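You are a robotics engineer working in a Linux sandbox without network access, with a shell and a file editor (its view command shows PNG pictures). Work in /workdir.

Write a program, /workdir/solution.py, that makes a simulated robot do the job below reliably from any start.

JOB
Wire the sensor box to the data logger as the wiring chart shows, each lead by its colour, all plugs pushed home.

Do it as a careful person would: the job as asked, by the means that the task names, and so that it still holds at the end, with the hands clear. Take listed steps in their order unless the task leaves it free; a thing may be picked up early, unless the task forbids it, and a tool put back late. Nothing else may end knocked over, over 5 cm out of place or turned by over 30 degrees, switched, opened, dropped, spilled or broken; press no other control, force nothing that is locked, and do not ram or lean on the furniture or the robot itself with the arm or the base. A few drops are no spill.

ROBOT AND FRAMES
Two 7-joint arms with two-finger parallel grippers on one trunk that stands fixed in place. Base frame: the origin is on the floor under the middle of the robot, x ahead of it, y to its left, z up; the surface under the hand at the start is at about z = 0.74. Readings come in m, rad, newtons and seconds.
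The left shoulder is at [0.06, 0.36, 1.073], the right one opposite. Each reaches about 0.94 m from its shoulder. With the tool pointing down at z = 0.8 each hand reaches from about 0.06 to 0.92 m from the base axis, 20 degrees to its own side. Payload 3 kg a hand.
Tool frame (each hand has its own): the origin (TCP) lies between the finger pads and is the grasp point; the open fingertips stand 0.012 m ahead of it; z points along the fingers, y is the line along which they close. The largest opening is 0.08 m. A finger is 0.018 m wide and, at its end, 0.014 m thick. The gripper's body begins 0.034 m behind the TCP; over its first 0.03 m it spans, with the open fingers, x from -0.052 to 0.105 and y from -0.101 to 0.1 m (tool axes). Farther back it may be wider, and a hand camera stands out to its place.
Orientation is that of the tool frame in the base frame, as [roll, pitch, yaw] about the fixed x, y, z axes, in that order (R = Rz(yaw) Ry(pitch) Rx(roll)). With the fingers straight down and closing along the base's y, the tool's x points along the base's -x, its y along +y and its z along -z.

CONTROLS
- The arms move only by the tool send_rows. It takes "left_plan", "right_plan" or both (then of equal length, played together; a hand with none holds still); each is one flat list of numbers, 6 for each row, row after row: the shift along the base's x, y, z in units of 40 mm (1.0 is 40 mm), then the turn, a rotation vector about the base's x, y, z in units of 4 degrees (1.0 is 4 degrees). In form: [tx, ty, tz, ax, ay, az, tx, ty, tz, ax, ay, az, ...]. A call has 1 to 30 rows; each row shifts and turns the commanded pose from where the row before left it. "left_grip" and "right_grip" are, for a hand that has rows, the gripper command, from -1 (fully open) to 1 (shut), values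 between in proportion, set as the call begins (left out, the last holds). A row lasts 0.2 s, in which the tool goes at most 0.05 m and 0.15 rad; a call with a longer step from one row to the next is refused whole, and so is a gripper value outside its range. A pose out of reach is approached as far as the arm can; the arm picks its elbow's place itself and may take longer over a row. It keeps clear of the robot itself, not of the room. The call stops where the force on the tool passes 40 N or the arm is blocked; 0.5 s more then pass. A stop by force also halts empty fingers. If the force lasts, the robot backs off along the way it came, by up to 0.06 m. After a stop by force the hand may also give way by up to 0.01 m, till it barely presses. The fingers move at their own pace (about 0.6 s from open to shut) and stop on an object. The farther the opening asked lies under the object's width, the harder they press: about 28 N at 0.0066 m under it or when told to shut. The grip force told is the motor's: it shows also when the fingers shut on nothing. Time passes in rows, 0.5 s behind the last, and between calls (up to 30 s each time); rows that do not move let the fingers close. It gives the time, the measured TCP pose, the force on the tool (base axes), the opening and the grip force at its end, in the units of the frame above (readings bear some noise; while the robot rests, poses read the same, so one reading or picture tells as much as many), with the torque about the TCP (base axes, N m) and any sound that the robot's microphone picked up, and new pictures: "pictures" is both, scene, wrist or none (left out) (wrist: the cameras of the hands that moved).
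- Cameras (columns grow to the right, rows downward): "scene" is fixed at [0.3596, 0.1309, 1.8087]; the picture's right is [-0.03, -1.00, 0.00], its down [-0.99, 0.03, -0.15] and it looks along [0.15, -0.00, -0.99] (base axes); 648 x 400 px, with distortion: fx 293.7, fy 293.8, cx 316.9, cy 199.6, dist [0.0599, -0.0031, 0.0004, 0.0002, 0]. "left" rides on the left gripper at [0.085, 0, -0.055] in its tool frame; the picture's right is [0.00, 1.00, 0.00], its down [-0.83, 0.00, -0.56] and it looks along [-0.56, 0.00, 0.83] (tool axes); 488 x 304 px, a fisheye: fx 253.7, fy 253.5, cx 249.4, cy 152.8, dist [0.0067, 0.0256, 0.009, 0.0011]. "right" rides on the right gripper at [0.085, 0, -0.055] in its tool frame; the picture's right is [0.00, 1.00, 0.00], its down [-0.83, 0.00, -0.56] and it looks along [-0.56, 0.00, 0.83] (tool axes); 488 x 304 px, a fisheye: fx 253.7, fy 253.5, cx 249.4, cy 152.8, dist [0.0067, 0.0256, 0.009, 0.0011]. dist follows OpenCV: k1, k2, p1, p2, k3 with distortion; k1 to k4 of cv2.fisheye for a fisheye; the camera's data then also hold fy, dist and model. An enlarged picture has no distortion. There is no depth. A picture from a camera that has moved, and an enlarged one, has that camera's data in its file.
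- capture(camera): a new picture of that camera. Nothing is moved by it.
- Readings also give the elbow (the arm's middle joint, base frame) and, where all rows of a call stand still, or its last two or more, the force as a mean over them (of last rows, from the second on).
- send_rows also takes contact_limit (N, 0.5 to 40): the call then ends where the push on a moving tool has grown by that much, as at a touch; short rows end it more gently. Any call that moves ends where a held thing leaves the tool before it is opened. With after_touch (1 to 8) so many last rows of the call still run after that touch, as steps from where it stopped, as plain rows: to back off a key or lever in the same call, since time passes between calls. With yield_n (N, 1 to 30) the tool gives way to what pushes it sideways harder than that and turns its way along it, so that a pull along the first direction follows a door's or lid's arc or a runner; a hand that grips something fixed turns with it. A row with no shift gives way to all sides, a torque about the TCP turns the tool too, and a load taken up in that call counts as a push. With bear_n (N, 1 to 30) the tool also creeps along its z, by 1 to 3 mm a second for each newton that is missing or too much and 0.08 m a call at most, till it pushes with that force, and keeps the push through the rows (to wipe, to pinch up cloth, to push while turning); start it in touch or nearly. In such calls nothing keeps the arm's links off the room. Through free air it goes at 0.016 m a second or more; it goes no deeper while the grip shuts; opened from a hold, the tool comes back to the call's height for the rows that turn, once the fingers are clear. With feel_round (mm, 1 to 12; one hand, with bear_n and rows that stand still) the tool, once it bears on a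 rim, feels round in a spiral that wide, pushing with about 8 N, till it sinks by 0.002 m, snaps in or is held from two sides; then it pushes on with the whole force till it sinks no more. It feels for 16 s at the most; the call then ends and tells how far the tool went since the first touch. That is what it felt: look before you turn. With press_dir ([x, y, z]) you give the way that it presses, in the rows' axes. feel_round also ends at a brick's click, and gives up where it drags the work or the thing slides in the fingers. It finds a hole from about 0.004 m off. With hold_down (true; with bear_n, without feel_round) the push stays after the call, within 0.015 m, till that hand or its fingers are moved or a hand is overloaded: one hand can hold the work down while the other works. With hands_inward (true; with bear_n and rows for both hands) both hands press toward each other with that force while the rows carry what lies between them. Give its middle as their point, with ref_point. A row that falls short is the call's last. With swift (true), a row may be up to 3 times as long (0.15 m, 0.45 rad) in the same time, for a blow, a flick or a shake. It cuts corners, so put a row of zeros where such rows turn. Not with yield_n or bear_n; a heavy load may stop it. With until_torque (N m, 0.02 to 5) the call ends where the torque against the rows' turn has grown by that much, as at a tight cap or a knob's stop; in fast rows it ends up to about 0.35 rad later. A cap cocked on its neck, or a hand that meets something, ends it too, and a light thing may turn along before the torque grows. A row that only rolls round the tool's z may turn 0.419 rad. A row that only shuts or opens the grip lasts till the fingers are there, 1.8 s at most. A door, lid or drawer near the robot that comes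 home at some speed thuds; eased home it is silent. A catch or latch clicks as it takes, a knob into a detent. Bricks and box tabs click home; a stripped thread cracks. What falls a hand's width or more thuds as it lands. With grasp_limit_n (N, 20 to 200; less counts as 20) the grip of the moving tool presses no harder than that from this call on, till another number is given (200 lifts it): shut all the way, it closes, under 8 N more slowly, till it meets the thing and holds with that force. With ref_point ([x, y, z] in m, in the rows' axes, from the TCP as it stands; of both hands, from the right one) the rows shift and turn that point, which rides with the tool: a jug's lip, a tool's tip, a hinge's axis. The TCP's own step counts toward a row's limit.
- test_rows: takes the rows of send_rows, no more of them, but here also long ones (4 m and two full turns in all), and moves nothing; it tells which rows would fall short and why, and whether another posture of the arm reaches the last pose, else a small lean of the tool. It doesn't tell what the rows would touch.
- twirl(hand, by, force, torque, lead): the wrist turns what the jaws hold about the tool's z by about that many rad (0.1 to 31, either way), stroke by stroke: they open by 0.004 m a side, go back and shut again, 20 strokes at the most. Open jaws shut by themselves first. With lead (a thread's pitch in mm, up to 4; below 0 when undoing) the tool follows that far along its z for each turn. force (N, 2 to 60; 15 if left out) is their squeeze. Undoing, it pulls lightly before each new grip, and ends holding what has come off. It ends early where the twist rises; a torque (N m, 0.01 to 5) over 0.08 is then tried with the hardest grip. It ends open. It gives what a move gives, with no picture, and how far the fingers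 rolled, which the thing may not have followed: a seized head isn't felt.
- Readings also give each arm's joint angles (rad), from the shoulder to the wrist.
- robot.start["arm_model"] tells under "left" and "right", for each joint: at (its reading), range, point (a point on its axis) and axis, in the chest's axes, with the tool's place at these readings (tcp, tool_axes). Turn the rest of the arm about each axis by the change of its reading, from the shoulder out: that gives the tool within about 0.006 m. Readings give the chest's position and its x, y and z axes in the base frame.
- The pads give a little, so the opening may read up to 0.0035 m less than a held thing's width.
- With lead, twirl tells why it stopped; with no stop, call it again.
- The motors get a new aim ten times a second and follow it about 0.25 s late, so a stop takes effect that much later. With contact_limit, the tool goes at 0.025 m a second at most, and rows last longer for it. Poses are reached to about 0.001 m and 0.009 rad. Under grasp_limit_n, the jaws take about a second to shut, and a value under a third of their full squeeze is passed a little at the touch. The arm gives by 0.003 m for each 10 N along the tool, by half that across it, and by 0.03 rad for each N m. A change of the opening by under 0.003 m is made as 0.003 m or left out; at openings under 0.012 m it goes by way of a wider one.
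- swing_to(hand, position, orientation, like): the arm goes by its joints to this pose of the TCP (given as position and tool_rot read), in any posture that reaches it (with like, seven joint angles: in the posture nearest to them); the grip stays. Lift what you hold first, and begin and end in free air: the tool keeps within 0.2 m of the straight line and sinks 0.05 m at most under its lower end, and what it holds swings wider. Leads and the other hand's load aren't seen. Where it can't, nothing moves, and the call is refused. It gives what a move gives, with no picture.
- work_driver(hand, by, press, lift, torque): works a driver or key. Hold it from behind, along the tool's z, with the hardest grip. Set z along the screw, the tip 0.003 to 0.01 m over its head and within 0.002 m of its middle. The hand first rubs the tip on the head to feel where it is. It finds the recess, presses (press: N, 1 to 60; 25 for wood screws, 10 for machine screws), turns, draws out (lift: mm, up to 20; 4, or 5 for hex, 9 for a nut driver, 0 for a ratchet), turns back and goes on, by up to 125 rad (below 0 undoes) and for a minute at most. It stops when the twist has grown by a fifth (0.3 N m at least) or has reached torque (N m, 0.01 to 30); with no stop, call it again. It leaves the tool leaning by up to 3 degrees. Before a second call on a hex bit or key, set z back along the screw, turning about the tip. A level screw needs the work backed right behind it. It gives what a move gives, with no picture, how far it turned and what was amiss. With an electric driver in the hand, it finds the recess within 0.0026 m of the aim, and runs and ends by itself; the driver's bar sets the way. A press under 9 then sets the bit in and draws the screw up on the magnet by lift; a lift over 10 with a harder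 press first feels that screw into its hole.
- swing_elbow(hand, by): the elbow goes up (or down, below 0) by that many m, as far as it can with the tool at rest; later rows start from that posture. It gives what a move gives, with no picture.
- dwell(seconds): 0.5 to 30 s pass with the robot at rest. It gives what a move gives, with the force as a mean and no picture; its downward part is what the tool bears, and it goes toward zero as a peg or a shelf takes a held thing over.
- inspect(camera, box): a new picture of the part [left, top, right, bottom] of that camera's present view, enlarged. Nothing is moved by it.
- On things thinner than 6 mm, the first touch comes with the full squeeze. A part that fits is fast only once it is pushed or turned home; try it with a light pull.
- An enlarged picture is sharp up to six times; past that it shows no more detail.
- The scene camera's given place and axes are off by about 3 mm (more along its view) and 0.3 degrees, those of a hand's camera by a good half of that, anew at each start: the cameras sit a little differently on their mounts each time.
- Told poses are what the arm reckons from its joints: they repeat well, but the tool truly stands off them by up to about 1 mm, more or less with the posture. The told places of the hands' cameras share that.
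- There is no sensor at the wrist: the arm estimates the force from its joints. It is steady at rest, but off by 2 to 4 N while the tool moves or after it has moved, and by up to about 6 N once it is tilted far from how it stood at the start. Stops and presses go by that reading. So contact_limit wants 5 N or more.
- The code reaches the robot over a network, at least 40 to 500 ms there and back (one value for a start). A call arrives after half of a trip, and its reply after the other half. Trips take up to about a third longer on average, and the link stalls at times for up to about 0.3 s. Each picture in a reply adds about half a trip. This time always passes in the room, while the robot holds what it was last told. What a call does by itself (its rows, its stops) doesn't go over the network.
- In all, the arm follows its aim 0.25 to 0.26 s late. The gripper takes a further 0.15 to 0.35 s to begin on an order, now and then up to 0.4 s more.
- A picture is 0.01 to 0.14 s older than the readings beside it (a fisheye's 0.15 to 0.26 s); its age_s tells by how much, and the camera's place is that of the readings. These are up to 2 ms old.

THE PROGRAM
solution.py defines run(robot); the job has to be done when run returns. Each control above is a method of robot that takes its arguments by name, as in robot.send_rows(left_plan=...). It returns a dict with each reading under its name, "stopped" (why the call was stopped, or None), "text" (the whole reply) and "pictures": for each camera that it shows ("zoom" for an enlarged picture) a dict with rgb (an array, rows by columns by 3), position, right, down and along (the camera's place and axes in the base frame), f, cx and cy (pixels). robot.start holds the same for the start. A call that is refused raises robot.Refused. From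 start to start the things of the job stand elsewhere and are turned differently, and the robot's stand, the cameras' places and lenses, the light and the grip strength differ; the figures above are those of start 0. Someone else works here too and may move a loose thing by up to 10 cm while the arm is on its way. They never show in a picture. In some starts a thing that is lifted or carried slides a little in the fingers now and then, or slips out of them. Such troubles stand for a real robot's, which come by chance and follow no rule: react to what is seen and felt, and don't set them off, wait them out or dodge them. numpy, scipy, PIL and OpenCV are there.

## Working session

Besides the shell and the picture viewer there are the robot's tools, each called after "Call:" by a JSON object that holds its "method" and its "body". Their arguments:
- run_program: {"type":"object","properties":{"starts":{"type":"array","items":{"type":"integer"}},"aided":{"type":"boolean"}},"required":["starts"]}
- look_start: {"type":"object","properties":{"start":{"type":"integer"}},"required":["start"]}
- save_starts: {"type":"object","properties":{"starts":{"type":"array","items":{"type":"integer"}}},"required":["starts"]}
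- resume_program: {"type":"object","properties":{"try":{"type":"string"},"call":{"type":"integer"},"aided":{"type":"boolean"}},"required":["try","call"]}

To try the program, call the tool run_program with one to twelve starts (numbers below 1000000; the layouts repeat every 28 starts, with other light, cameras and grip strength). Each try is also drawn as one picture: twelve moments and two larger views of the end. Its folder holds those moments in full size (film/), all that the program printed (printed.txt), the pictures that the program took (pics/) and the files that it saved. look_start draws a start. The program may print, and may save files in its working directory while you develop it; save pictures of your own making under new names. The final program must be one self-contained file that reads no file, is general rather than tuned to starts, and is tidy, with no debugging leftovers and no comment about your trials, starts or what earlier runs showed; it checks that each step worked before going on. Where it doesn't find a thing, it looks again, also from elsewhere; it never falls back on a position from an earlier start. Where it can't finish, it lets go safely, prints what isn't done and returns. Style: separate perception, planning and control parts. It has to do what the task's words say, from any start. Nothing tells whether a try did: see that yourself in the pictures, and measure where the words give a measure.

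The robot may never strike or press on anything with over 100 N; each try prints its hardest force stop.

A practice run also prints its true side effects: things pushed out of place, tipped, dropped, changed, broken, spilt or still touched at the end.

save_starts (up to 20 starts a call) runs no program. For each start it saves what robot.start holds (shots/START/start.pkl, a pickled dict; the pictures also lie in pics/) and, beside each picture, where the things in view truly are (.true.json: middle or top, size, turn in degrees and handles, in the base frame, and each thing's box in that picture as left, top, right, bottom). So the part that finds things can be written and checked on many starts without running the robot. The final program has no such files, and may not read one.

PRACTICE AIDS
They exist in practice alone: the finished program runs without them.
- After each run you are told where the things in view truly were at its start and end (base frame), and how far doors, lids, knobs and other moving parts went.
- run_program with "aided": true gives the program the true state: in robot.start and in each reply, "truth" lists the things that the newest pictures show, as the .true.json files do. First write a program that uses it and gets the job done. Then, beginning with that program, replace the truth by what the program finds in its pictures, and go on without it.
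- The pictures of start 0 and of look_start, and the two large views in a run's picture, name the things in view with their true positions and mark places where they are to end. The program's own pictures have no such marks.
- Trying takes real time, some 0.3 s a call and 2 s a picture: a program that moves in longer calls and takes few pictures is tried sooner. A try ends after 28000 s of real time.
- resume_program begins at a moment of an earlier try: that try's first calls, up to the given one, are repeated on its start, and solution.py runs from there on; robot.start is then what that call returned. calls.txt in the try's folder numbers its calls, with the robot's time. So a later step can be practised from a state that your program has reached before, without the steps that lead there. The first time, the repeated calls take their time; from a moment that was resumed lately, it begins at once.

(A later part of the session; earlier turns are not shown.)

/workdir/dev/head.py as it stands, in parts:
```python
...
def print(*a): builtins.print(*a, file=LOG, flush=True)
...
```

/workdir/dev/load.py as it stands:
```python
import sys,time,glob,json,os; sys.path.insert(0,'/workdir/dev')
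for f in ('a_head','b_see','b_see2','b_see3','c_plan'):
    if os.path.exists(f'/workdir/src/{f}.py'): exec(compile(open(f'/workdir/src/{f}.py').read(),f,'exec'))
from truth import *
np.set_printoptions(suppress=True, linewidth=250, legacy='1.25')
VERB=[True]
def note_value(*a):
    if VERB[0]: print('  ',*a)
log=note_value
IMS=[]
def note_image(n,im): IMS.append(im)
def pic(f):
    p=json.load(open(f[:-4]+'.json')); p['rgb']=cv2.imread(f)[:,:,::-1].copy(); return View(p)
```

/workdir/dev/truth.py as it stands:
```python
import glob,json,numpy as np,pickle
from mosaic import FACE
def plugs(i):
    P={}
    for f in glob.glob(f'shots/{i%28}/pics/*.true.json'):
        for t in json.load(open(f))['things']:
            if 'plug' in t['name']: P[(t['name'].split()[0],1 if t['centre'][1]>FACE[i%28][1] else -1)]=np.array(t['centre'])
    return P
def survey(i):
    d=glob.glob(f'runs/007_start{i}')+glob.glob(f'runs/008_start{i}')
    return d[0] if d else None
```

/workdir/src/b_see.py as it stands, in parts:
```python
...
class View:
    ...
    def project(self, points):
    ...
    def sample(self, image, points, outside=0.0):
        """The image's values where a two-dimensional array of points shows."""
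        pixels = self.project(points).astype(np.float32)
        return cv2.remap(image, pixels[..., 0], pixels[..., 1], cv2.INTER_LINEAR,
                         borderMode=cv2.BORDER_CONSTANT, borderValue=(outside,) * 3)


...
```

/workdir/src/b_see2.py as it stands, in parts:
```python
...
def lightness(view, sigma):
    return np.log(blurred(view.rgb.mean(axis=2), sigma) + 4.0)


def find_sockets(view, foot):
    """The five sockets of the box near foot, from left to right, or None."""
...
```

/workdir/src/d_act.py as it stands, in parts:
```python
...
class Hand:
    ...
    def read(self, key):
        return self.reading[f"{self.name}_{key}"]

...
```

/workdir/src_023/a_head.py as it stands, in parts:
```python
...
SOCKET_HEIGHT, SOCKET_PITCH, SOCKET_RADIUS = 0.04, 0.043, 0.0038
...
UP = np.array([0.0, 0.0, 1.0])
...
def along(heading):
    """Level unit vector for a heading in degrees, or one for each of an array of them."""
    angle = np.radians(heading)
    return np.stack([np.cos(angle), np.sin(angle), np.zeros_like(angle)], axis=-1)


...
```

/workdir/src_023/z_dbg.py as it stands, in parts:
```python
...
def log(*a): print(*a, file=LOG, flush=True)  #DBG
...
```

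Call:
{"method": "run_program", "body": {"starts": [25,54,55,28,31,33,38,49,50]}}

```text
start 25: the program ran to its end; ended at 826 s after 467 calls; force stops 0; side effects: none; picture: runs/024_start25/film.png
truly, at the start (base frame, m): red lead middle [0.663, 0.034, 0.743]; red plug middle [0.712, 0.288, 0.747], turned -111.0 degrees; red plug middle [0.592, -0.212, 0.747], turned -113.0 degrees; yellow lead middle [0.489, -0.008, 0.743]; yellow plug middle [0.483, 0.25, 0.747], turned -90.0 degrees; yellow plug middle [0.497, -0.267, 0.747], turned -84.0 degrees; white lead middle [0.572, 0.012, 0.743]; white plug middle [0.575, 0.271, 0.747], turned -70.0 degrees; white plug middle [0.57, -0.246, 0.747], turned -87.0 degrees; green lead middle [0.63, -0.046, 0.743]; green plug middle [0.643, 0.212, 0.747], turned -80.0 degrees; green plug middle [0.618, -0.305, 0.747], turned -80.0 degrees; blue lead middle [0.537, -0.013, 0.743]; blue plug middle [0.535, 0.245, 0.747], turned -83.0 degrees; blue plug middle [0.538, -0.272, 0.747], turned -84.0 degrees; long roller middle [0.619, -0.377, 0.758], turned -90.0 degrees
truly, at the end (base frame, m): red lead middle [0.632, 0.024, 0.761]; red plug middle [0.731, 0.212, 0.78], turned -71.0 degrees; red plug middle [0.731, -0.146, 0.78], turned -102.0 degrees; yellow lead middle [0.601, 0.059, 0.759]; yellow plug middle [0.731, 0.169, 0.78], turned -163.0 degrees; yellow plug middle [0.731, -0.06, 0.78], turned 120.0 degrees; white lead middle [0.638, -0.039, 0.758]; white plug middle [0.731, 0.126, 0.78], turned 44.0 degrees; white plug middle [0.731, -0.232, 0.78], turned 32.0 degrees; green lead middle [0.599, -0.023, 0.756]; green plug middle [0.731, 0.083, 0.78], turned -34.0 degrees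; green plug middle [0.731, -0.103, 0.78], turned 148.0 degrees; blue lead middle [0.602, -0.064, 0.759]; blue plug middle [0.731, 0.04, 0.78], turned 39.0 degrees; blue plug middle [0.732, -0.189, 0.78], turned -24.0 degrees; long roller middle [0.499, -0.497, 0.758], turned -90.0 degrees
r180 r90 R g90 G G R W W B B Y Y

start 54: the program ran to its end; ended at 873 s after 532 calls; force stops 0; side effects: none; picture: runs/024_start54/film.png
truly, at the start (base frame, m): red lead middle [0.583, 0.082, 0.743]; red plug middle [0.584, 0.334, 0.747], turned -87.0 degrees; red plug middle [0.573, -0.169, 0.747], turned -167.0 degrees; yellow lead middle [0.438, 0.013, 0.743]; yellow plug middle [0.44, 0.271, 0.747], turned -92.0 degrees; yellow plug middle [0.437, -0.246, 0.747], turned -86.0 degrees; white lead middle [0.592, -0.002, 0.746]; white plug middle [0.589, 0.254, 0.747], turned -120.0 degrees; white plug middle [0.586, -0.257, 0.747], turned -16.0 degrees; green lead middle [0.589, 0.006, 0.743]; green plug middle [0.55, 0.255, 0.747], turned -73.0 degrees; green plug middle [0.623, -0.244, 0.747], turned -80.0 degrees; blue lead middle [0.495, 0.085, 0.743]; blue plug middle [0.502, 0.344, 0.747], turned -84.0 degrees; blue plug middle [0.489, -0.173, 0.747], turned -86.0 degrees; dropping funnel middle [0.53, 0.419, 0.808], turned -180.0 degrees
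truly, at the end (base frame, m): red lead middle [0.581, 0.084, 0.759]; red plug middle [0.681, 0.262, 0.78], turned -70.0 degrees; red plug middle [0.681, -0.096, 0.78], turned -131.0 degrees; yellow lead middle [0.552, 0.11, 0.759]; yellow plug middle [0.681, 0.219, 0.78], turned -158.0 degrees; yellow plug middle [0.681, -0.01, 0.78], turned -110.0 degrees; white lead middle [0.581, -0.005, 0.756]; white plug middle [0.681, 0.176, 0.78], turned -76.0 degrees; white plug middle [0.681, -0.182, 0.78], turned 95.0 degrees; green lead middle [0.572, 0.02, 0.757]; green plug middle [0.681, 0.133, 0.78], turned -4.0 degrees; green plug middle [0.681, -0.053, 0.78], turned -148.0 degrees; blue lead middle [0.552, -0.015, 0.757]; blue plug middle [0.681, 0.09, 0.78], turned -42.0 degrees; blue plug middle [0.681, -0.139, 0.78], turned -66.0 degrees; dropping funnel middle [0.53, 0.419, 0.808], turned -180.0 degrees
g180 G G w90 w125 W behind W r180 r90 R R B B Y Y

start 55: the program ran to its end; ended at 796 s after 542 calls; force stops 0; side effects: none; picture: runs/024_start55/film.png
truly, at the start (base frame, m): red lead middle [0.633, -0.044, 0.743]; red plug middle [0.58, 0.206, 0.747], turned -84.0 degrees; red plug middle [0.667, -0.293, 0.747], turned -86.0 degrees; yellow lead middle [0.419, 0.029, 0.743]; yellow plug middle [0.417, 0.288, 0.747], turned -91.0 degrees; yellow plug middle [0.42, -0.229, 0.747], turned -86.0 degrees; white lead middle [0.544, -0.033, 0.743]; white plug middle [0.519, 0.225, 0.747], turned -65.0 degrees; white plug middle [0.569, -0.29, 0.747], turned -81.0 degrees; green lead middle [0.66, -0.025, 0.743]; green plug middle [0.626, 0.221, 0.747], turned -75.0 degrees; green plug middle [0.622, -0.279, 0.747], turned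 168.0 degrees; blue lead middle [0.467, -0.05, 0.743]; blue plug middle [0.46, 0.208, 0.747], turned -81.0 degrees; blue plug middle [0.474, -0.309, 0.747], turned -83.0 degrees; long roller middle [0.569, -0.377, 0.758], turned -90.0 degrees
truly, at the end (base frame, m): red lead middle [0.586, 0.032, 0.761]; red plug middle [0.681, 0.212, 0.78], turned 101.0 degrees; red plug middle [0.681, -0.146, 0.78], turned -100.0 degrees; yellow lead middle [0.551, 0.058, 0.759]; yellow plug middle [0.681, 0.169, 0.78], turned 155.0 degrees; yellow plug middle [0.681, -0.06, 0.78], turned -97.0 degrees; white lead middle [0.581, -0.049, 0.76]; white plug middle [0.681, 0.126, 0.78], turned 79.0 degrees; white plug middle [0.682, -0.232, 0.78], turned -17.0 degrees; green lead middle [0.556, 0.019, 0.753]; green plug middle [0.681, 0.083, 0.78], turned -54.0 degrees; green plug middle [0.682, -0.103, 0.78], turned -113.0 degrees; blue lead middle [0.552, -0.065, 0.757]; blue plug middle [0.681, 0.04, 0.78], turned 53.0 degrees; blue plug middle [0.681, -0.189, 0.78], turned -164.0 degrees; long roller middle [0.449, -0.497, 0.758], turned -90.0 degrees
r90 r180 r90 R g55 g90 G G R W W B B!(pose is now the measured one) B Y Y

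start 28: the program ran to its end; ended at 780 s after 508 calls; force stops 0; side effects: none; picture: runs/024_start28/film.png
truly, at the start (base frame, m): red lead middle [0.472, 0.093, 0.743]; red plug middle [0.461, 0.352, 0.747], turned -91.0 degrees; red plug middle [0.483, -0.165, 0.747], turned -84.0 degrees; yellow lead middle [0.333, 0.119, 0.743]; yellow plug middle [0.328, 0.377, 0.747], turned -90.0 degrees; yellow plug middle [0.338, -0.14, 0.747], turned -85.0 degrees; white lead middle [0.423, 0.089, 0.743]; white plug middle [0.421, 0.347, 0.747], turned -70.0 degrees; white plug middle [0.425, -0.17, 0.747], turned -86.0 degrees; green lead middle [0.521, 0.035, 0.743]; green plug middle [0.51, 0.293, 0.747], turned -74.0 degrees; green plug middle [0.532, -0.224, 0.747], turned -80.0 degrees; blue lead middle [0.37, 0.075, 0.743]; blue plug middle [0.366, 0.333, 0.747], turned -82.0 degrees; blue plug middle [0.374, -0.184, 0.747], turned -83.0 degrees; coil condenser middle [0.55, 0.473, 0.819], turned -180.0 degrees
truly, at the end (base frame, m): red lead middle [0.482, 0.134, 0.756]; red plug middle [0.581, 0.312, 0.78], turned -157.0 degrees; red plug middle [0.581, -0.046, 0.78], turned -105.0 degrees; yellow lead middle [0.452, 0.16, 0.758]; yellow plug middle [0.581, 0.269, 0.78], turned 104.0 degrees; yellow plug middle [0.581, 0.04, 0.78], turned -109.0 degrees; white lead middle [0.481, 0.052, 0.759]; white plug middle [0.581, 0.226, 0.78], turned -109.0 degrees; white plug middle [0.581, -0.132, 0.78], turned -115.0 degrees; green lead middle [0.465, 0.102, 0.757]; green plug middle [0.581, 0.183, 0.78], turned 28.0 degrees; green plug middle [0.581, -0.003, 0.78], turned -158.0 degrees; blue lead middle [0.452, 0.033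, 0.757]; blue plug middle [0.581, 0.14, 0.78], turned 97.0 degrees; blue plug middle [0.581, -0.089, 0.78], turned -113.0 degrees; dropping funnel middle [0.43, 0.469, 0.808], turned -180.0 degrees
g90 g0 G g90 G r90 R R W W B B Y Y

start 31: the program ran to its end; ended at 763 s after 509 calls; force stops 0; side effects: none; picture: runs/024_start31/film.png
truly, at the start (base frame, m): red lead middle [0.614, 0.107, 0.743]; red plug middle [0.571, 0.353, 0.747], turned -82.0 degrees; red plug middle [0.667, -0.137, 0.747], turned -139.0 degrees; yellow lead middle [0.42, 0.1, 0.743]; yellow plug middle [0.412, 0.359, 0.747], turned -90.0 degrees; yellow plug middle [0.428, -0.158, 0.747], turned -84.0 degrees; white lead middle [0.528, 0.09, 0.743]; white plug middle [0.523, 0.348, 0.747], turned -69.0 degrees; white plug middle [0.533, -0.169, 0.747], turned -86.0 degrees; green lead middle [0.644, 0.081, 0.743]; green plug middle [0.66, 0.338, 0.747], turned -87.0 degrees; green plug middle [0.617, -0.172, 0.747], turned -107.0 degrees; blue lead middle [0.462, 0.112, 0.743]; blue plug middle [0.46, 0.371, 0.747], turned -82.0 degrees; blue plug middle [0.465, -0.146, 0.747], turned -84.0 degrees; dropping funnel middle [0.53, 0.469, 0.808], turned -180.0 degrees
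truly, at the end (base frame, m): red lead middle [0.581, 0.133, 0.756]; red plug middle [0.681, 0.312, 0.78], turned 3.0 degrees; red plug middle [0.681, -0.046, 0.78], turned 141.0 degrees; yellow lead middle [0.552, 0.16, 0.758]; yellow plug middle [0.681, 0.269, 0.78], turned -177.0 degrees; yellow plug middle [0.681, 0.04, 0.78], turned 126.0 degrees; white lead middle [0.582, 0.053, 0.757]; white plug middle [0.681, 0.226, 0.78], turned -48.0 degrees; white plug middle [0.681, -0.132, 0.78], turned 101.0 degrees; green lead middle [0.565, 0.124, 0.758]; green plug middle [0.681, 0.183, 0.78], turned -157.0 degrees; green plug middle [0.68, -0.003, 0.78], turned -114.0 degrees; blue lead middle [0.552, 0.033, 0.757]; blue plug middle [0.681, 0.14, 0.78], turned 85.0 degrees; blue plug middle [0.681, -0.089, 0.78], turned -127.0 degrees; dropping funnel middle [0.53, 0.469, 0.808], turned -180.0 degrees
r90 r90 R g90 g55 G R W!(pose is now the measured one) W W B B G Y Y

start 33: the program ran to its end; ended at 811 s after 501 calls; force stops 0; side effects: none; picture: runs/024_start33/film.png
truly, at the start (base frame, m): red lead middle [0.564, 0.053, 0.743]; red plug middle [0.557, 0.311, 0.747], turned -91.0 degrees; red plug middle [0.57, -0.206, 0.747], turned -84.0 degrees; yellow lead middle [0.442, 0.084, 0.743]; yellow plug middle [0.44, 0.343, 0.747], turned -91.0 degrees; yellow plug middle [0.444, -0.174, 0.747], turned -86.0 degrees; white lead middle [0.519, 0.076, 0.743]; white plug middle [0.523, 0.334, 0.747], turned -71.0 degrees; white plug middle [0.514, -0.183, 0.747], turned -88.0 degrees; green lead middle [0.611, 0.101, 0.743]; green plug middle [0.615, 0.36, 0.747], turned -77.0 degrees; green plug middle [0.608, -0.157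, 0.747], turned -83.0 degrees; blue lead middle [0.484, 0.061, 0.743]; blue plug middle [0.491, 0.32, 0.747], turned -84.0 degrees; blue plug middle [0.478, -0.197, 0.747], turned -86.0 degrees; long roller middle [0.569, -0.277, 0.758], turned -90.0 degrees
truly, at the end (base frame, m): red lead middle [0.583, 0.133, 0.756]; red plug middle [0.681, 0.312, 0.78], turned -49.0 degrees; red plug middle [0.681, -0.046, 0.78], turned 136.0 degrees; yellow lead middle [0.551, 0.16, 0.758]; yellow plug middle [0.681, 0.269, 0.78], turned -168.0 degrees; yellow plug middle [0.68, 0.04, 0.78], turned -108.0 degrees; white lead middle [0.58, 0.052, 0.759]; white plug middle [0.681, 0.226, 0.78], turned -155.0 degrees; white plug middle [0.681, -0.132, 0.78], turned -115.0 degrees; green lead middle [0.565, 0.107, 0.756]; green plug middle [0.681, 0.183, 0.78], turned 55.0 degrees; green plug middle [0.681, -0.003, 0.78], turned 129.0 degrees; blue lead middle [0.551, 0.032, 0.757]; blue plug middle [0.681, 0.14, 0.78], turned 45.0 degrees; blue plug middle [0.681, -0.089, 0.78], turned -162.0 degrees; dropping funnel middle [0.53, 0.469, 0.808], turned -180.0 degrees
g90 g125 G G R R W w90 W B B Y behind Y

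start 38: the program ran to its end; ended at 778 s after 514 calls; force stops 0; side effects: none; picture: runs/024_start38/film.png
truly, at the start (base frame, m): red lead middle [0.502, -0.05, 0.743]; red plug middle [0.501, 0.209, 0.747], turned -93.0 degrees; red plug middle [0.503, -0.308, 0.747], turned -86.0 degrees; yellow lead middle [0.277, -0.103, 0.743]; yellow plug middle [0.288, 0.155, 0.747], turned -94.0 degrees; yellow plug middle [0.266, -0.362, 0.747], turned -88.0 degrees; white lead middle [0.399, -0.084, 0.743]; white plug middle [0.4, 0.174, 0.747], turned -70.0 degrees; white plug middle [0.399, -0.343, 0.747], turned -87.0 degrees; green lead middle [0.458, -0.067, 0.743]; green plug middle [0.463, 0.191, 0.747], turned -78.0 degrees; green plug middle [0.453, -0.325, 0.747], turned -84.0 degrees; blue lead middle [0.309, -0.02, 0.743]; blue plug middle [0.302, 0.238, 0.747], turned -81.0 degrees; blue plug middle [0.317, -0.279, 0.747], turned -83.0 degrees; coil condenser middle [0.5, 0.322, 0.819], turned 180.0 degrees
truly, at the end (base frame, m): red lead middle [0.431, -0.018, 0.758]; red plug middle [0.531, 0.162, 0.78], turned 76.0 degrees; red plug middle [0.531, -0.196, 0.78], turned -179.0 degrees; yellow lead middle [0.402, 0.013, 0.76]; yellow plug middle [0.531, 0.119, 0.78], turned 44.0 degrees; yellow plug middle [0.531, -0.11, 0.78], turned -1.0 degrees; white lead middle [0.43, -0.1, 0.761]; white plug middle [0.531, 0.076, 0.78], turned 83.0 degrees; white plug middle [0.531, -0.282, 0.78], turned -28.0 degrees; green lead middle [0.401, -0.049, 0.754]; green plug middle [0.531, 0.033, 0.78], turned 55.0 degrees; green plug middle [0.531, -0.153, 0.78], turned -163.0 degrees; blue lead middle [0.402, -0.116, 0.758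]; blue plug middle [0.531, -0.01, 0.78], turned 66.0 degrees; blue plug middle [0.531, -0.239, 0.78], turned -36.0 degrees; glass kettle middle [0.503, 0.575, 0.81], turned -90.0 degrees
r90 r90 r180 R g90 g125 g180 G G R W W B B Y Y

start 49: the program ran to its end; ended at 1131 s after 589 calls; force stops 0; side effects: none; picture: runs/024_start49/film.png
truly, at the start (base frame, m): red lead middle [0.583, 0.104, 0.743]; red plug middle [0.582, 0.363, 0.747], turned -93.0 degrees; red plug middle [0.585, -0.154, 0.747], turned -86.0 degrees; yellow lead middle [0.419, 0.083, 0.743]; yellow plug middle [0.416, 0.341, 0.747], turned -91.0 degrees; yellow plug middle [0.422, -0.175, 0.747], turned -85.0 degrees; white lead middle [0.664, 0.028, 0.743]; white plug middle [0.651, 0.286, 0.747], turned -68.0 degrees; white plug middle [0.677, -0.231, 0.747], turned -84.0 degrees; green lead middle [0.635, 0.133, 0.743]; green plug middle [0.645, 0.391, 0.747], turned -80.0 degrees; green plug middle [0.626, -0.125, 0.747], turned -84.0 degrees; blue lead middle [0.48, 0.084, 0.743]; blue plug middle [0.498, 0.342, 0.747], turned -87.0 degrees; blue plug middle [0.462, -0.174, 0.747], turned -88.0 degrees; long roller middle [0.569, -0.277, 0.758], turned -90.0 degrees
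truly, at the end (base frame, m): red lead middle [0.582, 0.136, 0.757]; red plug middle [0.681, 0.312, 0.78], turned 38.0 degrees; red plug middle [0.681, -0.046, 0.78], turned -84.0 degrees; yellow lead middle [0.551, 0.159, 0.759]; yellow plug middle [0.681, 0.269, 0.78], turned -146.0 degrees; yellow plug middle [0.681, 0.04, 0.78], turned -101.0 degrees; white lead middle [0.588, 0.044, 0.756]; white plug middle [0.681, 0.226, 0.78], turned 17.0 degrees; white plug middle [0.681, -0.132, 0.78], turned -112.0 degrees; green lead middle [0.56, 0.064, 0.755]; green plug middle [0.681, 0.183, 0.78], turned -53.0 degrees; green plug middle [0.681, -0.003, 0.78], turned -98.0 degrees; blue lead middle [0.55, 0.027, 0.758]; blue plug middle [0.681, 0.14, 0.78], turned -82.0 degrees; blue plug middle [0.681, -0.089, 0.78], turned -170.0 degrees; dropping funnel middle [0.53, 0.469, 0.808], turned 180.0 degrees
w180 w90 W r90 r55 g90 g55 g0!(pose is now the measured one) g180 g180 g90 G G W R R B B Y Y

start 50: the program ran to its end; ended at 1144 s after 577 calls; force stops 0; side effects: none; picture: runs/024_start50/film.png
truly, at the start (base frame, m): red lead middle [0.728, -0.093, 0.745]; red plug middle [0.717, 0.166, 0.747], turned -171.0 degrees; red plug middle [0.721, -0.353, 0.747], turned -5.0 degrees; yellow lead middle [0.489, 0.017, 0.743]; yellow plug middle [0.498, 0.276, 0.747], turned -93.0 degrees; yellow plug middle [0.482, -0.241, 0.747], turned -88.0 degrees; white lead middle [0.605, -0.011, 0.743]; white plug middle [0.602, 0.248, 0.747], turned -70.0 degrees; white plug middle [0.608, -0.269, 0.747], turned -86.0 degrees; green lead middle [0.683, 0.027, 0.743]; green plug middle [0.667, 0.281, 0.747], turned -81.0 degrees;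 green plug middle [0.708, -0.228, 0.747], turned -88.0 degrees; blue lead middle [0.544, -0.038, 0.743]; blue plug middle [0.546, 0.22, 0.747], turned -83.0 degrees; blue plug middle [0.542, -0.297, 0.747], turned -85.0 degrees; dropping funnel middle [0.58, 0.369, 0.808], turned -180.0 degrees
truly, at the end (base frame, m): red lead middle [0.632, 0.032, 0.764]; red plug middle [0.731, 0.212, 0.78], turned 90.0 degrees; red plug middle [0.731, -0.146, 0.78], turned 90.0 degrees; yellow lead middle [0.602, 0.062, 0.76]; yellow plug middle [0.731, 0.169, 0.78], turned 52.0 degrees; yellow plug middle [0.731, -0.06, 0.78], turned -95.0 degrees; white lead middle [0.633, -0.048, 0.763]; white plug middle [0.731, 0.126, 0.78], turned -8.0 degrees; white plug middle [0.731, -0.232, 0.78], turned -73.0 degrees; green lead middle [0.6, 0.001, 0.754]; green plug middle [0.731, 0.083, 0.78], turned 19.0 degrees; green plug middle [0.731, -0.103, 0.78], turned -177.0 degrees; blue lead middle [0.601, -0.069, 0.758]; blue plug middle [0.731, 0.04, 0.78], turned 64.0 degrees; blue plug middle [0.731, -0.189, 0.78], turned -39.0 degrees; long roller middle [0.499, -0.497, 0.758], turned -90.0 degrees
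r180 r180 r180 r180 g90 g180 g90 G G W w90 W R R B B Y Y
```

```bash
cd /workdir; ls runs/024_start25 runs/024_start25/film | head -70 | tr '\n' ' '; echo; for s in 31 33; do echo == $s; grep "   home\|seated\|STEP\|^MOVE.*insert" runs/024_start$s/log.txt | cut -c1-110; done; echo; grep -h TROUBLE runs/024_*/log.txt | cut -c1-150
```

```text
runs/024_start25: calls.txt check01.pkl check02.pkl dbg_001_chart.png dbg_002_chart.png dbg_003_held.png dbg_004_held.png dbg_005_held.png dbg_006_held.png dbg_007_held.png dbg_008_held.png dbg_009_held.png dbg_010_held.png dbg_011_held.png dbg_012_held.png film film.png log.txt pics printed.txt scene01.pkl scene02.pkl scene03.pkl scene04.pkl scene05.pkl scene06.pkl scene07.pkl scene08.pkl scene09.pkl scene10.pkl scene11.pkl scene12.pkl scene13.pkl solution.py  runs/024_start25/film: 00_0s.png 01_35s.png 02_60s.png 03_98s.png 04_139s.png 05_200s.png 06_248s.png 07_349s.png 08_485s.png 09_636s.png 10_713s.png 11_826s.png 
== 31
MOVE r(186,-227,-92)L insert [(186, -223, 810, -92), (161, -137, 810, 0), (161, -137, 810, 0)] cost 0.1
   home True 15 [ 2.8 -0.3  0.6] 29.7
MOVE g(110,-257,-65)L insert [(112, -253, 810, -65), (161, -94, 810, 0), (161, -94, 810, 0)] cost 0.1
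   home True 19 [4.5 0.1 0.9] 30.2
MOVE r(109,273,81)L insert [(110, 268, 810, 81), (159, 222, 810, 0), (159, 222, 810, 0)] cost 0.1
   home True 14 [ 0.  -0.7  0.3] 30.1
MOVE w(162,247,83)L insert [(163, 242, 810, 83), (159, 136, 810, 0), (159, 136, 810, 0)] cost 0.3
MOVE w(159,256,87)L insert [(160, 252, 810, 87), (159, 136, 810, 0), (159, 136, 810, 0)] cost 0.8
   home True 14 [-0.  -0.1  0.5] 30.3
MOVE w(152,-248,-92)L insert [(151, -244, 810, -92), (161, -222, 810, 0), (161, -222, 810, 0)] cost 0.4
   home True 14 [ 2.3 -0.   0.9] 30.2
MOVE b(219,-226,-88)L insert [(219, -222, 810, -88), (161, -180, 810, 0), (161, -180, 810, 0)] cost 0.2
   home True 16 [ 2.8 -0.5  0.3] 30.1
MOVE b(226,225,97)R insert [(225, 221, 810, 97), (159, 49, 810, 0), (159, 49, 810, 0)] cost 0.6
   home True 14 [-1.1  0.1 -0.3] 30.1
MOVE g(212,291,86)L insert [(212, 286, 810, 86), (159, 92, 810, 0), (159, 92, 810, 0)] cost 0.2
   home True 14 [0.2 0.5 0.3] 29.8
MOVE y(255,-238,-88)L insert [(256, -234, 810, -88), (161, -51, 810, 0), (161, -51, 810, 0)] cost 0.0
   home True 15 [3.  0.4 0.6] 29.9
MOVE y(275,273,76)L insert [(276, 269, 810, 76), (159, 179, 810, 0), (159, 179, 810, 0)] cost 0.2
   home True 14 [ 0.3 -0.4  0.6] 29.9
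   seated [0.3, -0.8, 0.3, -0.2, -0.0] [0.59, 0.61, 0.59, 0.58, 0.54]
   seated [-0.1, 1.2, -0.7, -0.1, -0.2] [0.66, 0.66, 0.68, 0.63, 0.66]
== 33
MOVE g(136,-215,-95)L insert [(135, -211, 810, -95), (161, -93, 810, 0), (161, -93, 810, 0)] cost 0.0
   home True 16 [2.  0.5 0.1] 30.8
MOVE g(118,302,104)L insert [(117, 298, 810, 104), (159, 93, 810, 0), (159, 93, 810, 0)] cost 0.7
   home True 14 [0.9 0.1 0.3] 30.7
MOVE r(115,-286,-89)L insert [(115, -281, 810, -89), (161, -136, 810, 0), (161, -136, 810, 0)] cost 0.2
   home True 15 [ 1.7 -0.1  0.5] 30.9
MOVE r(123,263,83)L insert [(124, 259, 810, 83), (159, 223, 810, 0), (159, 223, 810, 0)] cost 0.2
   home True 15 [ 0.4 -0.   0.2] 30.5
MOVE w(170,-263,-91)L insert [(170, -259, 810, -91), (161, -222, 810, 0), (161, -222, 810, 0)] cost 0.4
   home True 16 [ 1.8 -0.1  0.6] 31.0
MOVE w(120,201,75)L insert [(121, 196, 810, 75), (159, 136, 810, 0), (159, 136, 810, 0)] cost 0.2
   home True 14 [-0.   0.4  0.5] 31.0
MOVE b(207,-278,-91)L insert [(207, -273, 810, -91), (161, -179, 810, 0), (161, -179, 810, 0)] cost 0.2
   home True 16 [ 2.  -0.2  0.3] 31.4
MOVE b(192,231,90)L insert [(192, 226, 810, 90), (159, 50, 810, 0), (159, 50, 810, 0)] cost 0.6
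   home True 13 [0.4 0.  0.5] 30.5
MOVE y(242,-255,-89)L insert [(242, -251, 810, -89), (161, -50, 810, 0), (161, -50, 810, 0)] cost 0.0
   home False 19 [ 5.3  0.6 -0.7] 31.2
STEP behind
   home True 20 [ 0.9 -0.1  0.3] 1.0
MOVE y(244,259,63)L insert [(246, 255, 810, 63), (159, 179, 810, 0), (159, 179, 810, 0)] cost 0.0
   home True 13 [ 1.  -0.1  0. ] 31.1
   seated [0.3, -1.5, -0.0, 0.2, 0.1] [0.6, 0.61, 0.6, 0.59, 0.55]
   seated [0.7, -0.2, -0.6, -0.2, -0.3] [0.63, 0.62, 0.65, 0.6, 0.62]

TROUBLE stopped in row 4 (left hand): the held thing left the tool; the commanded pose is now the measured one
TROUBLE stopped in row 1 (left hand): the held thing left the tool; the commanded pose is now the measured one
TROUBLE stopped in row 9 (right hand): the held thing left the tool; the commanded pose is now the measured one
```

View /workdir/runs/024_start25/film.png

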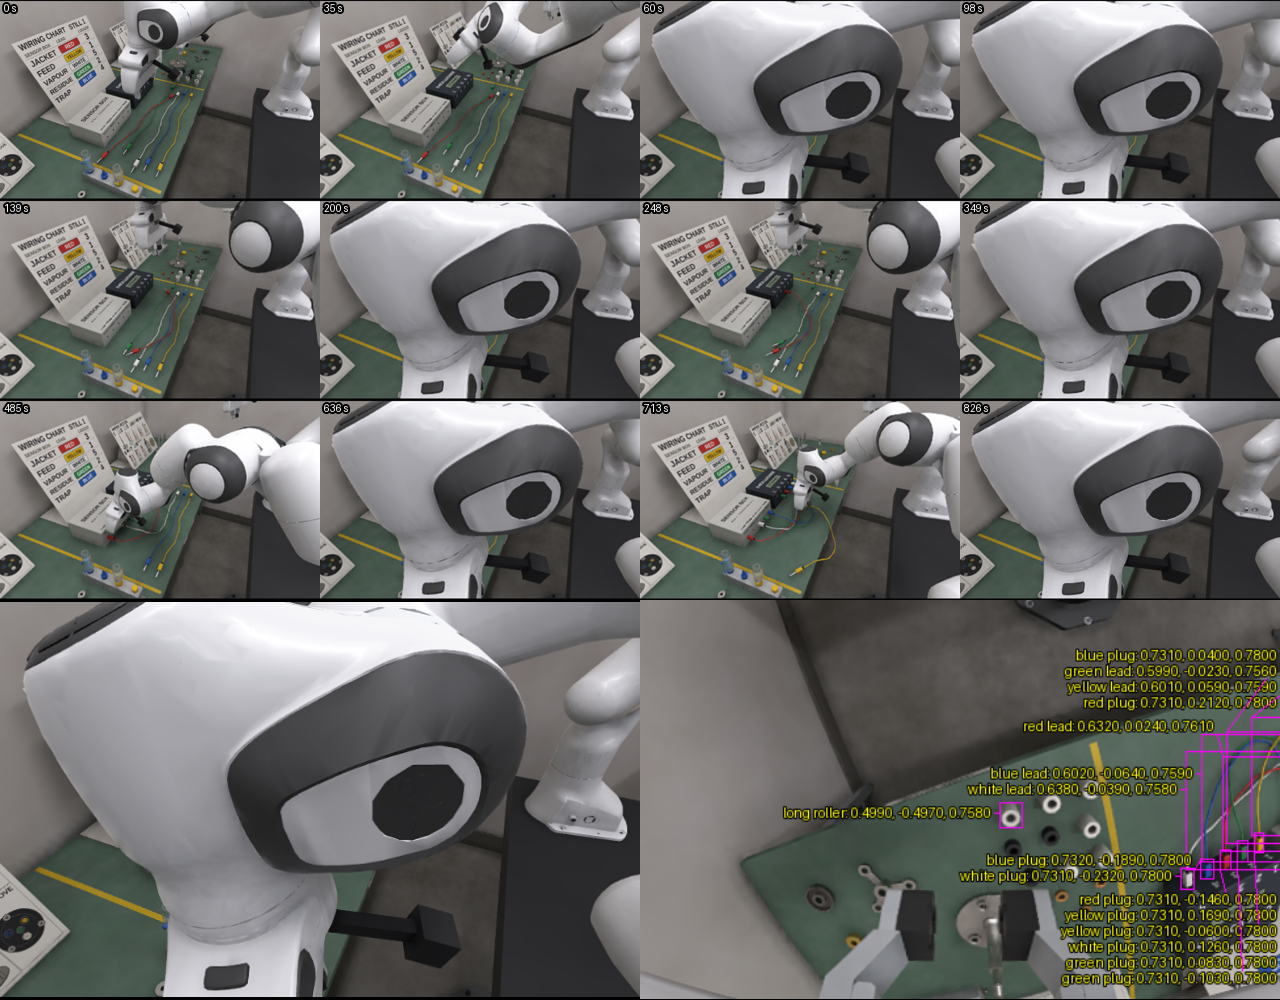

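```bash
cd /workdir && cat > dev/t_roll.py <<'E'
exec(open('dev/load.py').read())
v=pic('runs/024_start25/pics/000_right.png'); im=cv2.resize(v.rgb[:,:,::-1],None,fx=2,fy=2)
for p in ([.619,-.377,.758],[.499,-.497,.758]):
    u=v.project(np.array(p)); print(u); cv2.circle(im,tuple(int(2*x) for x in u),22,(255,0,255),1)
cv2.imwrite('v/m.png',im)
E
python3 dev/t_roll.py
awk '/^MOVE g\(110,-257/,/^SCENE/' runs/024_start31/log.txt | grep -B7 -A3 "   home" | sed -E 's/ q \[[^]]*\]//' | cut -c1-190; echo; awk '/^STEP behind/,/^SCENE/' runs/024_start33/log.txt | grep -B7 -A2 "   home" | sed -E 's/ q \[[^]]*\]//' | cut -c1-190
```

```text
[164.55257623 107.62014856]
[74.85351799 34.11804828]
    291.1 l rows 1  -> [ 0.6591 -0.0027  0.7918] 0.3 10.5 F [-28.5, 3.9, 8.2] w 0.013  
    291.9 l rows 1  -> [ 0.6636 -0.0027  0.7915] 0.4 10.5 F [-21.6, 3.3, 4.2] w 0.0133  
    292.7 l rows 1  -> [ 0.6646 -0.0026  0.7915] 0.4 10.6 F [-21.6, 3.4, 4.6] w 0.0133  
    293.5 l rows 1  -> [ 0.6662 -0.0027  0.7914] 0.4 10.6 F [-21.0, 3.4, 3.5] w 0.0133  
    294.3 l rows 1  -> [ 0.6678 -0.0025  0.7916] 0.4 10.6 F [-21.0, 3.8, 4.3] w 0.0133  
    295.1 l rows 1  -> [ 0.6693 -0.0025  0.7915] 0.4 10.6 F [-20.6, 3.8, 3.7] w 0.0133  ['heard: snap']
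    295.9 l rows 1  -> [ 0.6693 -0.0023  0.7914] 0.4 11.0 F [0.5, -1.5, -1.2] w 0.0133  
   home True 19 [4.5 0.1 0.9] 30.2
    297.4 l rows 1 {'left_grip': 0.475} -> [ 0.6693 -0.0023  0.7914] 0.4 11.1 F [0.4, -1.6, -0.5] w 0.0212  
    298.8 l rows 4  -> [ 0.6693 -0.0024  0.9701] 0.4 11.7 F [0.7, -1.6, -1.1] w 0.0212  
    300.5 l swing -> [0.5548 0.0918 1.1064] 0.1 -12.9 F [0.4, -0.6, 0.3] w 0.0212  

    725.0 l rows 1  -> [0.6441 0.0397 0.7901] -0.2 11.7 F [-14.5, 2.8, 2.1] w 0.0085  
    726.0 l rows 1  -> [0.6442 0.0396 0.7901] -0.2 11.5 F [-17.8, 3.7, 2.5] w 0.0085  
    727.0 l rows 1  -> [0.6443 0.0396 0.7901] -0.2 11.4 F [-21.3, 6.2, 4.1] w 0.0085  
    728.0 l rows 1  -> [0.6444 0.0395 0.7901] -0.2 11.2 F [-26.2, 6.7, 5.4] w 0.0085  
    729.0 l rows 1  -> [0.6453 0.0397 0.79  ] -0.3 11.1 F [-27.1, 6.6, 6.4] w 0.0086  ['heard: snap']
    730.0 l rows 1  -> [0.6454 0.0397 0.79  ] -0.3 11.0 F [-31.6, 7.3, 7.3] w 0.0086  
    731.0 l rows 1  -> [0.645  0.0399 0.7909] -0.2 12.0 F [-3.6, 1.5, -0.5] w 0.0084  
   home True 20 [ 0.9 -0.1  0.3] 1.0
    732.4 l rows 1 {'left_grip': 0.475} -> [0.6452 0.0397 0.7905] -0.2 12.1 F [-1.4, 0.7, -0.3] w 0.0214  
    734.0 l rows 4  -> [0.6445 0.0393 0.969 ] -0.2 12.2 F [-1.5, -0.7, 0.6] w 0.0214  
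```

View /workdir/v/m.png

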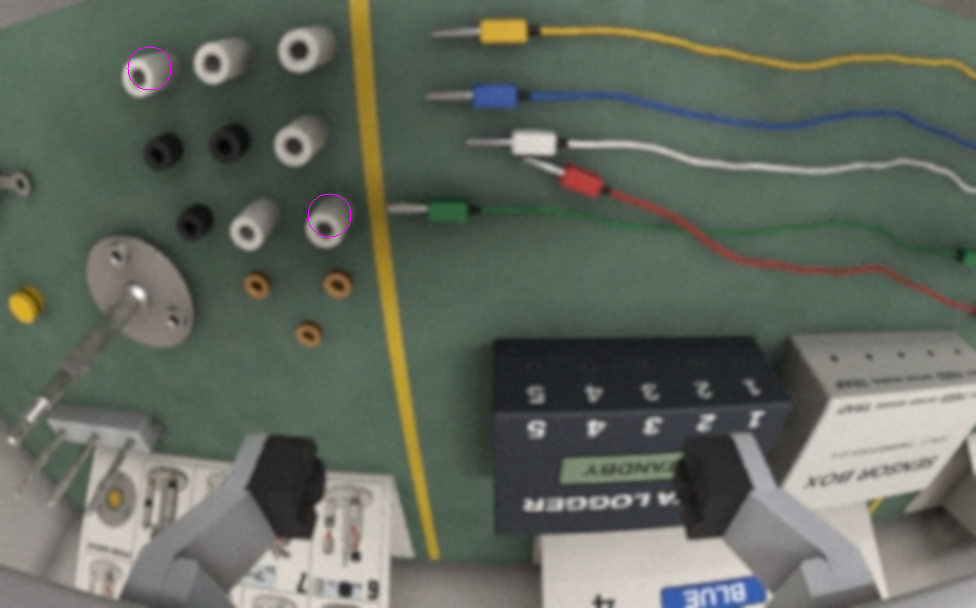

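```bash
cd /workdir && cat > dev/margins.py <<'E'
import re,glob,sys,ast,numpy as np
from scipy.optimize import linear_sum_assignment as L
D={k:[] for k in ('boxes','sockets','chart','again','held','seated','gap','first')}
for f in sorted(sum((glob.glob(f'runs/{r}_*/log.txt') for r in sys.argv[1:]),[])):
    n=f.split('/')[1]; ch=[]
    for l in open(f):
        w=l.split()
        if not w: continue
        if w[0]=='boxes': D['boxes'].append((min(map(float,w[-2:])),n))
        if w[0] in('sockets','again','held'): D[w[0]].append((float(w[-1]),n))
        if w[0]=='chart':
            t=[np.array(ast.literal_eval(x)) for x in re.findall(r'\[\[.*?\]\]',l)]
            ch.append(min(np.sort(a[range(5),L(a,maximize=True)[1]])[1] for a in t))
        if w[0]=='seated':
            g,s=[ast.literal_eval(x) for x in re.findall(r'\[.*?\]',l)]
            D['seated'].append((min(s),n)); D['gap'].append((-max(x for x in g if x is not None),n))
        if l.startswith('SCENE 1 '):
            s=sorted(map(float,re.findall(r'\)([0-9.]+)',l)),reverse=True); D['first'].append((s[9] if len(s)>9 else 0,n))
    if ch: D['chart'].append((max(ch),n))
for k,v in D.items():
    v.sort(); print(k,len(v),' '.join(f'{a:.2f}({n[:3]}/{n[9:]})' for a,n in v[:7]),'median',v[len(v)//2][0])
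E
python3 dev/margins.py 021 022 023 024; head -30 runs/024_start55/calls.txt | tail -5; grep -c . runs/024_start55/calls.txt; grep -i "left the\|stop" runs/024_start55/calls.txt | head -3
```

```text
boxes 31 0.50(023/18) 0.55(024/38) 0.56(023/16) 0.57(023/17) 0.58(024/33) 0.58(024/31) 0.58(024/55) median 0.6279561
sockets 64 0.24(023/25) 0.39(024/33) 0.43(023/25) 0.44(023/25) 0.45(024/25) 0.56(023/23) 0.62(021/1) median 0.86325777
chart 30 0.77(023/19) 0.82(021/8) 0.88(021/4) 0.88(022/8) 0.90(024/54) 0.91(021/2) 0.91(022/13) median 0.94
again 502 0.49(021/8) 0.49(022/2) 0.50(021/8) 0.50(021/8) 0.54(021/2) 0.56(021/2) 0.56(021/2) median 0.91
held 303 0.61(021/7) 0.65(023/16) 0.65(023/17) 0.65(024/55) 0.66(022/15) 0.66(023/24) 0.66(024/28) median 0.73
seated 60 0.53(022/13) 0.53(022/8) 0.53(023/24) 0.53(024/25) 0.54(021/4) 0.54(021/8) 0.54(022/11) median 0.6
gap 60 -1.20(024/31) -0.70(021/8) -0.70(023/23) -0.70(023/23) -0.70(024/33) -0.50(023/24) -0.40(023/16) median -0.0
first 30 0.66(021/1) 0.69(022/13) 0.71(021/4) 0.75(022/11) 0.80(023/16) 0.80(024/25) 0.80(024/49) median 0.83
26 33.8 s send_rows
27 34.9 s dwell
28 34.9 s inspect
29 35.8 s send_rows
30 38.3 s send_rows
542
```

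```bash
cd /workdir && cat > dev/t_sock.py <<'E'
exec(open('dev/load.py').read())
import re
VERB[0]=False
GOT=[]
def note_value(*a):
    if a[0]=='sockets': GOT.append(a[1:])
def firm(v,row,k):
    mid=np.array([row[0],row[1],.78]); m=mid+np.arange(2,-3,-1)[:,None]*row[3]*along(row[2]+90)
    ang=np.linspace(0,2*np.pi,16,endpoint=False); c=np.cos(ang)[:,None]*along(row[2]+90)+np.outer(np.sin(ang),UP)
    L=lightness(v,.7); r=lambda q: v.sample(L,m[:,None]+q*c)
    return np.tanh(k*(r(SOCKET_RADIUS+.0005)-r(SOCKET_RADIUS-.0007))).mean()
for R in ['024_start33','024_start25','023_start23','021_start1','024_start38','024_start50']:
    zs=sorted(glob.glob(f'runs/{R}/pics/*_zoom.png'))[:2]
    feet=[np.array([float(x) for x in re.findall(r'[-0-9.]+',l)[:2]]+[.74]) for l in open(f'runs/{R}/log.txt') if l.startswith('   sockets')][:2]
    for z,ft in zip(zs,feet):
        v=pic(z); out=[]
        for off in ([0,0,0],[-.04,0,0],[.04,0,0],[0,.06,0]):
            find_sockets(v,ft+off); row,val=GOT[-1]; out.append(f'{val:.2f}/{firm(v,row,8):.2f}/{firm(v,row,20):.2f}')
        print(R,out)
E
python3 dev/t_sock.py; grep "   chart" runs/023_start19/log.txt | cut -c1-400
```

```text
024_start33 ['0.93/1.00/1.00', '0.19/0.46/0.63', '0.32/0.49/0.54', '0.75/0.81/0.82']
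024_start33 ['0.36/0.88/1.00', '0.18/0.44/0.58', '0.20/0.34/0.36', '0.30/0.75/0.86']
024_start25 ['0.88/1.00/1.00', '0.17/0.48/0.72', '0.26/0.53/0.61', '0.70/0.79/0.78']
024_start25 ['0.44/0.93/1.00', '0.19/0.42/0.55', '0.19/0.33/0.36', '0.36/0.80/0.87']
023_start23 ['0.94/1.00/1.00', '0.19/0.48/0.65', '0.30/0.51/0.56', '0.75/0.81/0.82']
023_start23 ['0.51/0.97/1.00', '0.19/0.45/0.58', '0.17/0.24/0.26', '0.40/0.77/0.82']
021_start1 ['0.98/1.00/1.00', '0.20/0.41/0.55', '0.39/0.60/0.65', '0.79/0.80/0.80']
021_start1 ['0.65/0.99/1.00', '0.22/0.51/0.68', '0.24/0.35/0.39', '0.51/0.76/0.77']
024_start38 ['0.97/1.00/1.00', '0.20/0.46/0.61', '0.36/0.51/0.54', '0.78/0.81/0.81']
024_start38 ['0.71/1.00/1.00', '0.20/0.41/0.50', '0.19/0.27/0.32', '0.58/0.84/0.86']
024_start50 ['0.93/1.00/1.00', '0.17/0.32/0.37', '0.29/0.46/0.52', '0.74/0.80/0.79']
024_start50 ['0.81/1.00/1.00', '0.24/0.51/0.69', '0.19/0.24/0.24', '0.63/0.74/0.73']
   chart 2 [[0.76, 0.0, -0.05, 0.04, 0.03], [0.01, 0.93, -0.06, -0.13, 0.13], [0.01, 0.04, 0.83, 0.05, 0.13], [-0.09, 0.01, 0.01, 0.77, -0.06], [-0.01, 0.07, -0.04, -0.06, 0.94]] [[0.11, 0.61, 0.99, 0.07, 0.48], [0.99, 0.29, 0.11, -0.11, -0.06], [0.02, 0.08, 0.5, -0.04, 0.98], [0.29, 0.99, 0.62, -0.09, 0.04], [-0.14, -0.11, 0.08, 1.0, -0.06]]
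```

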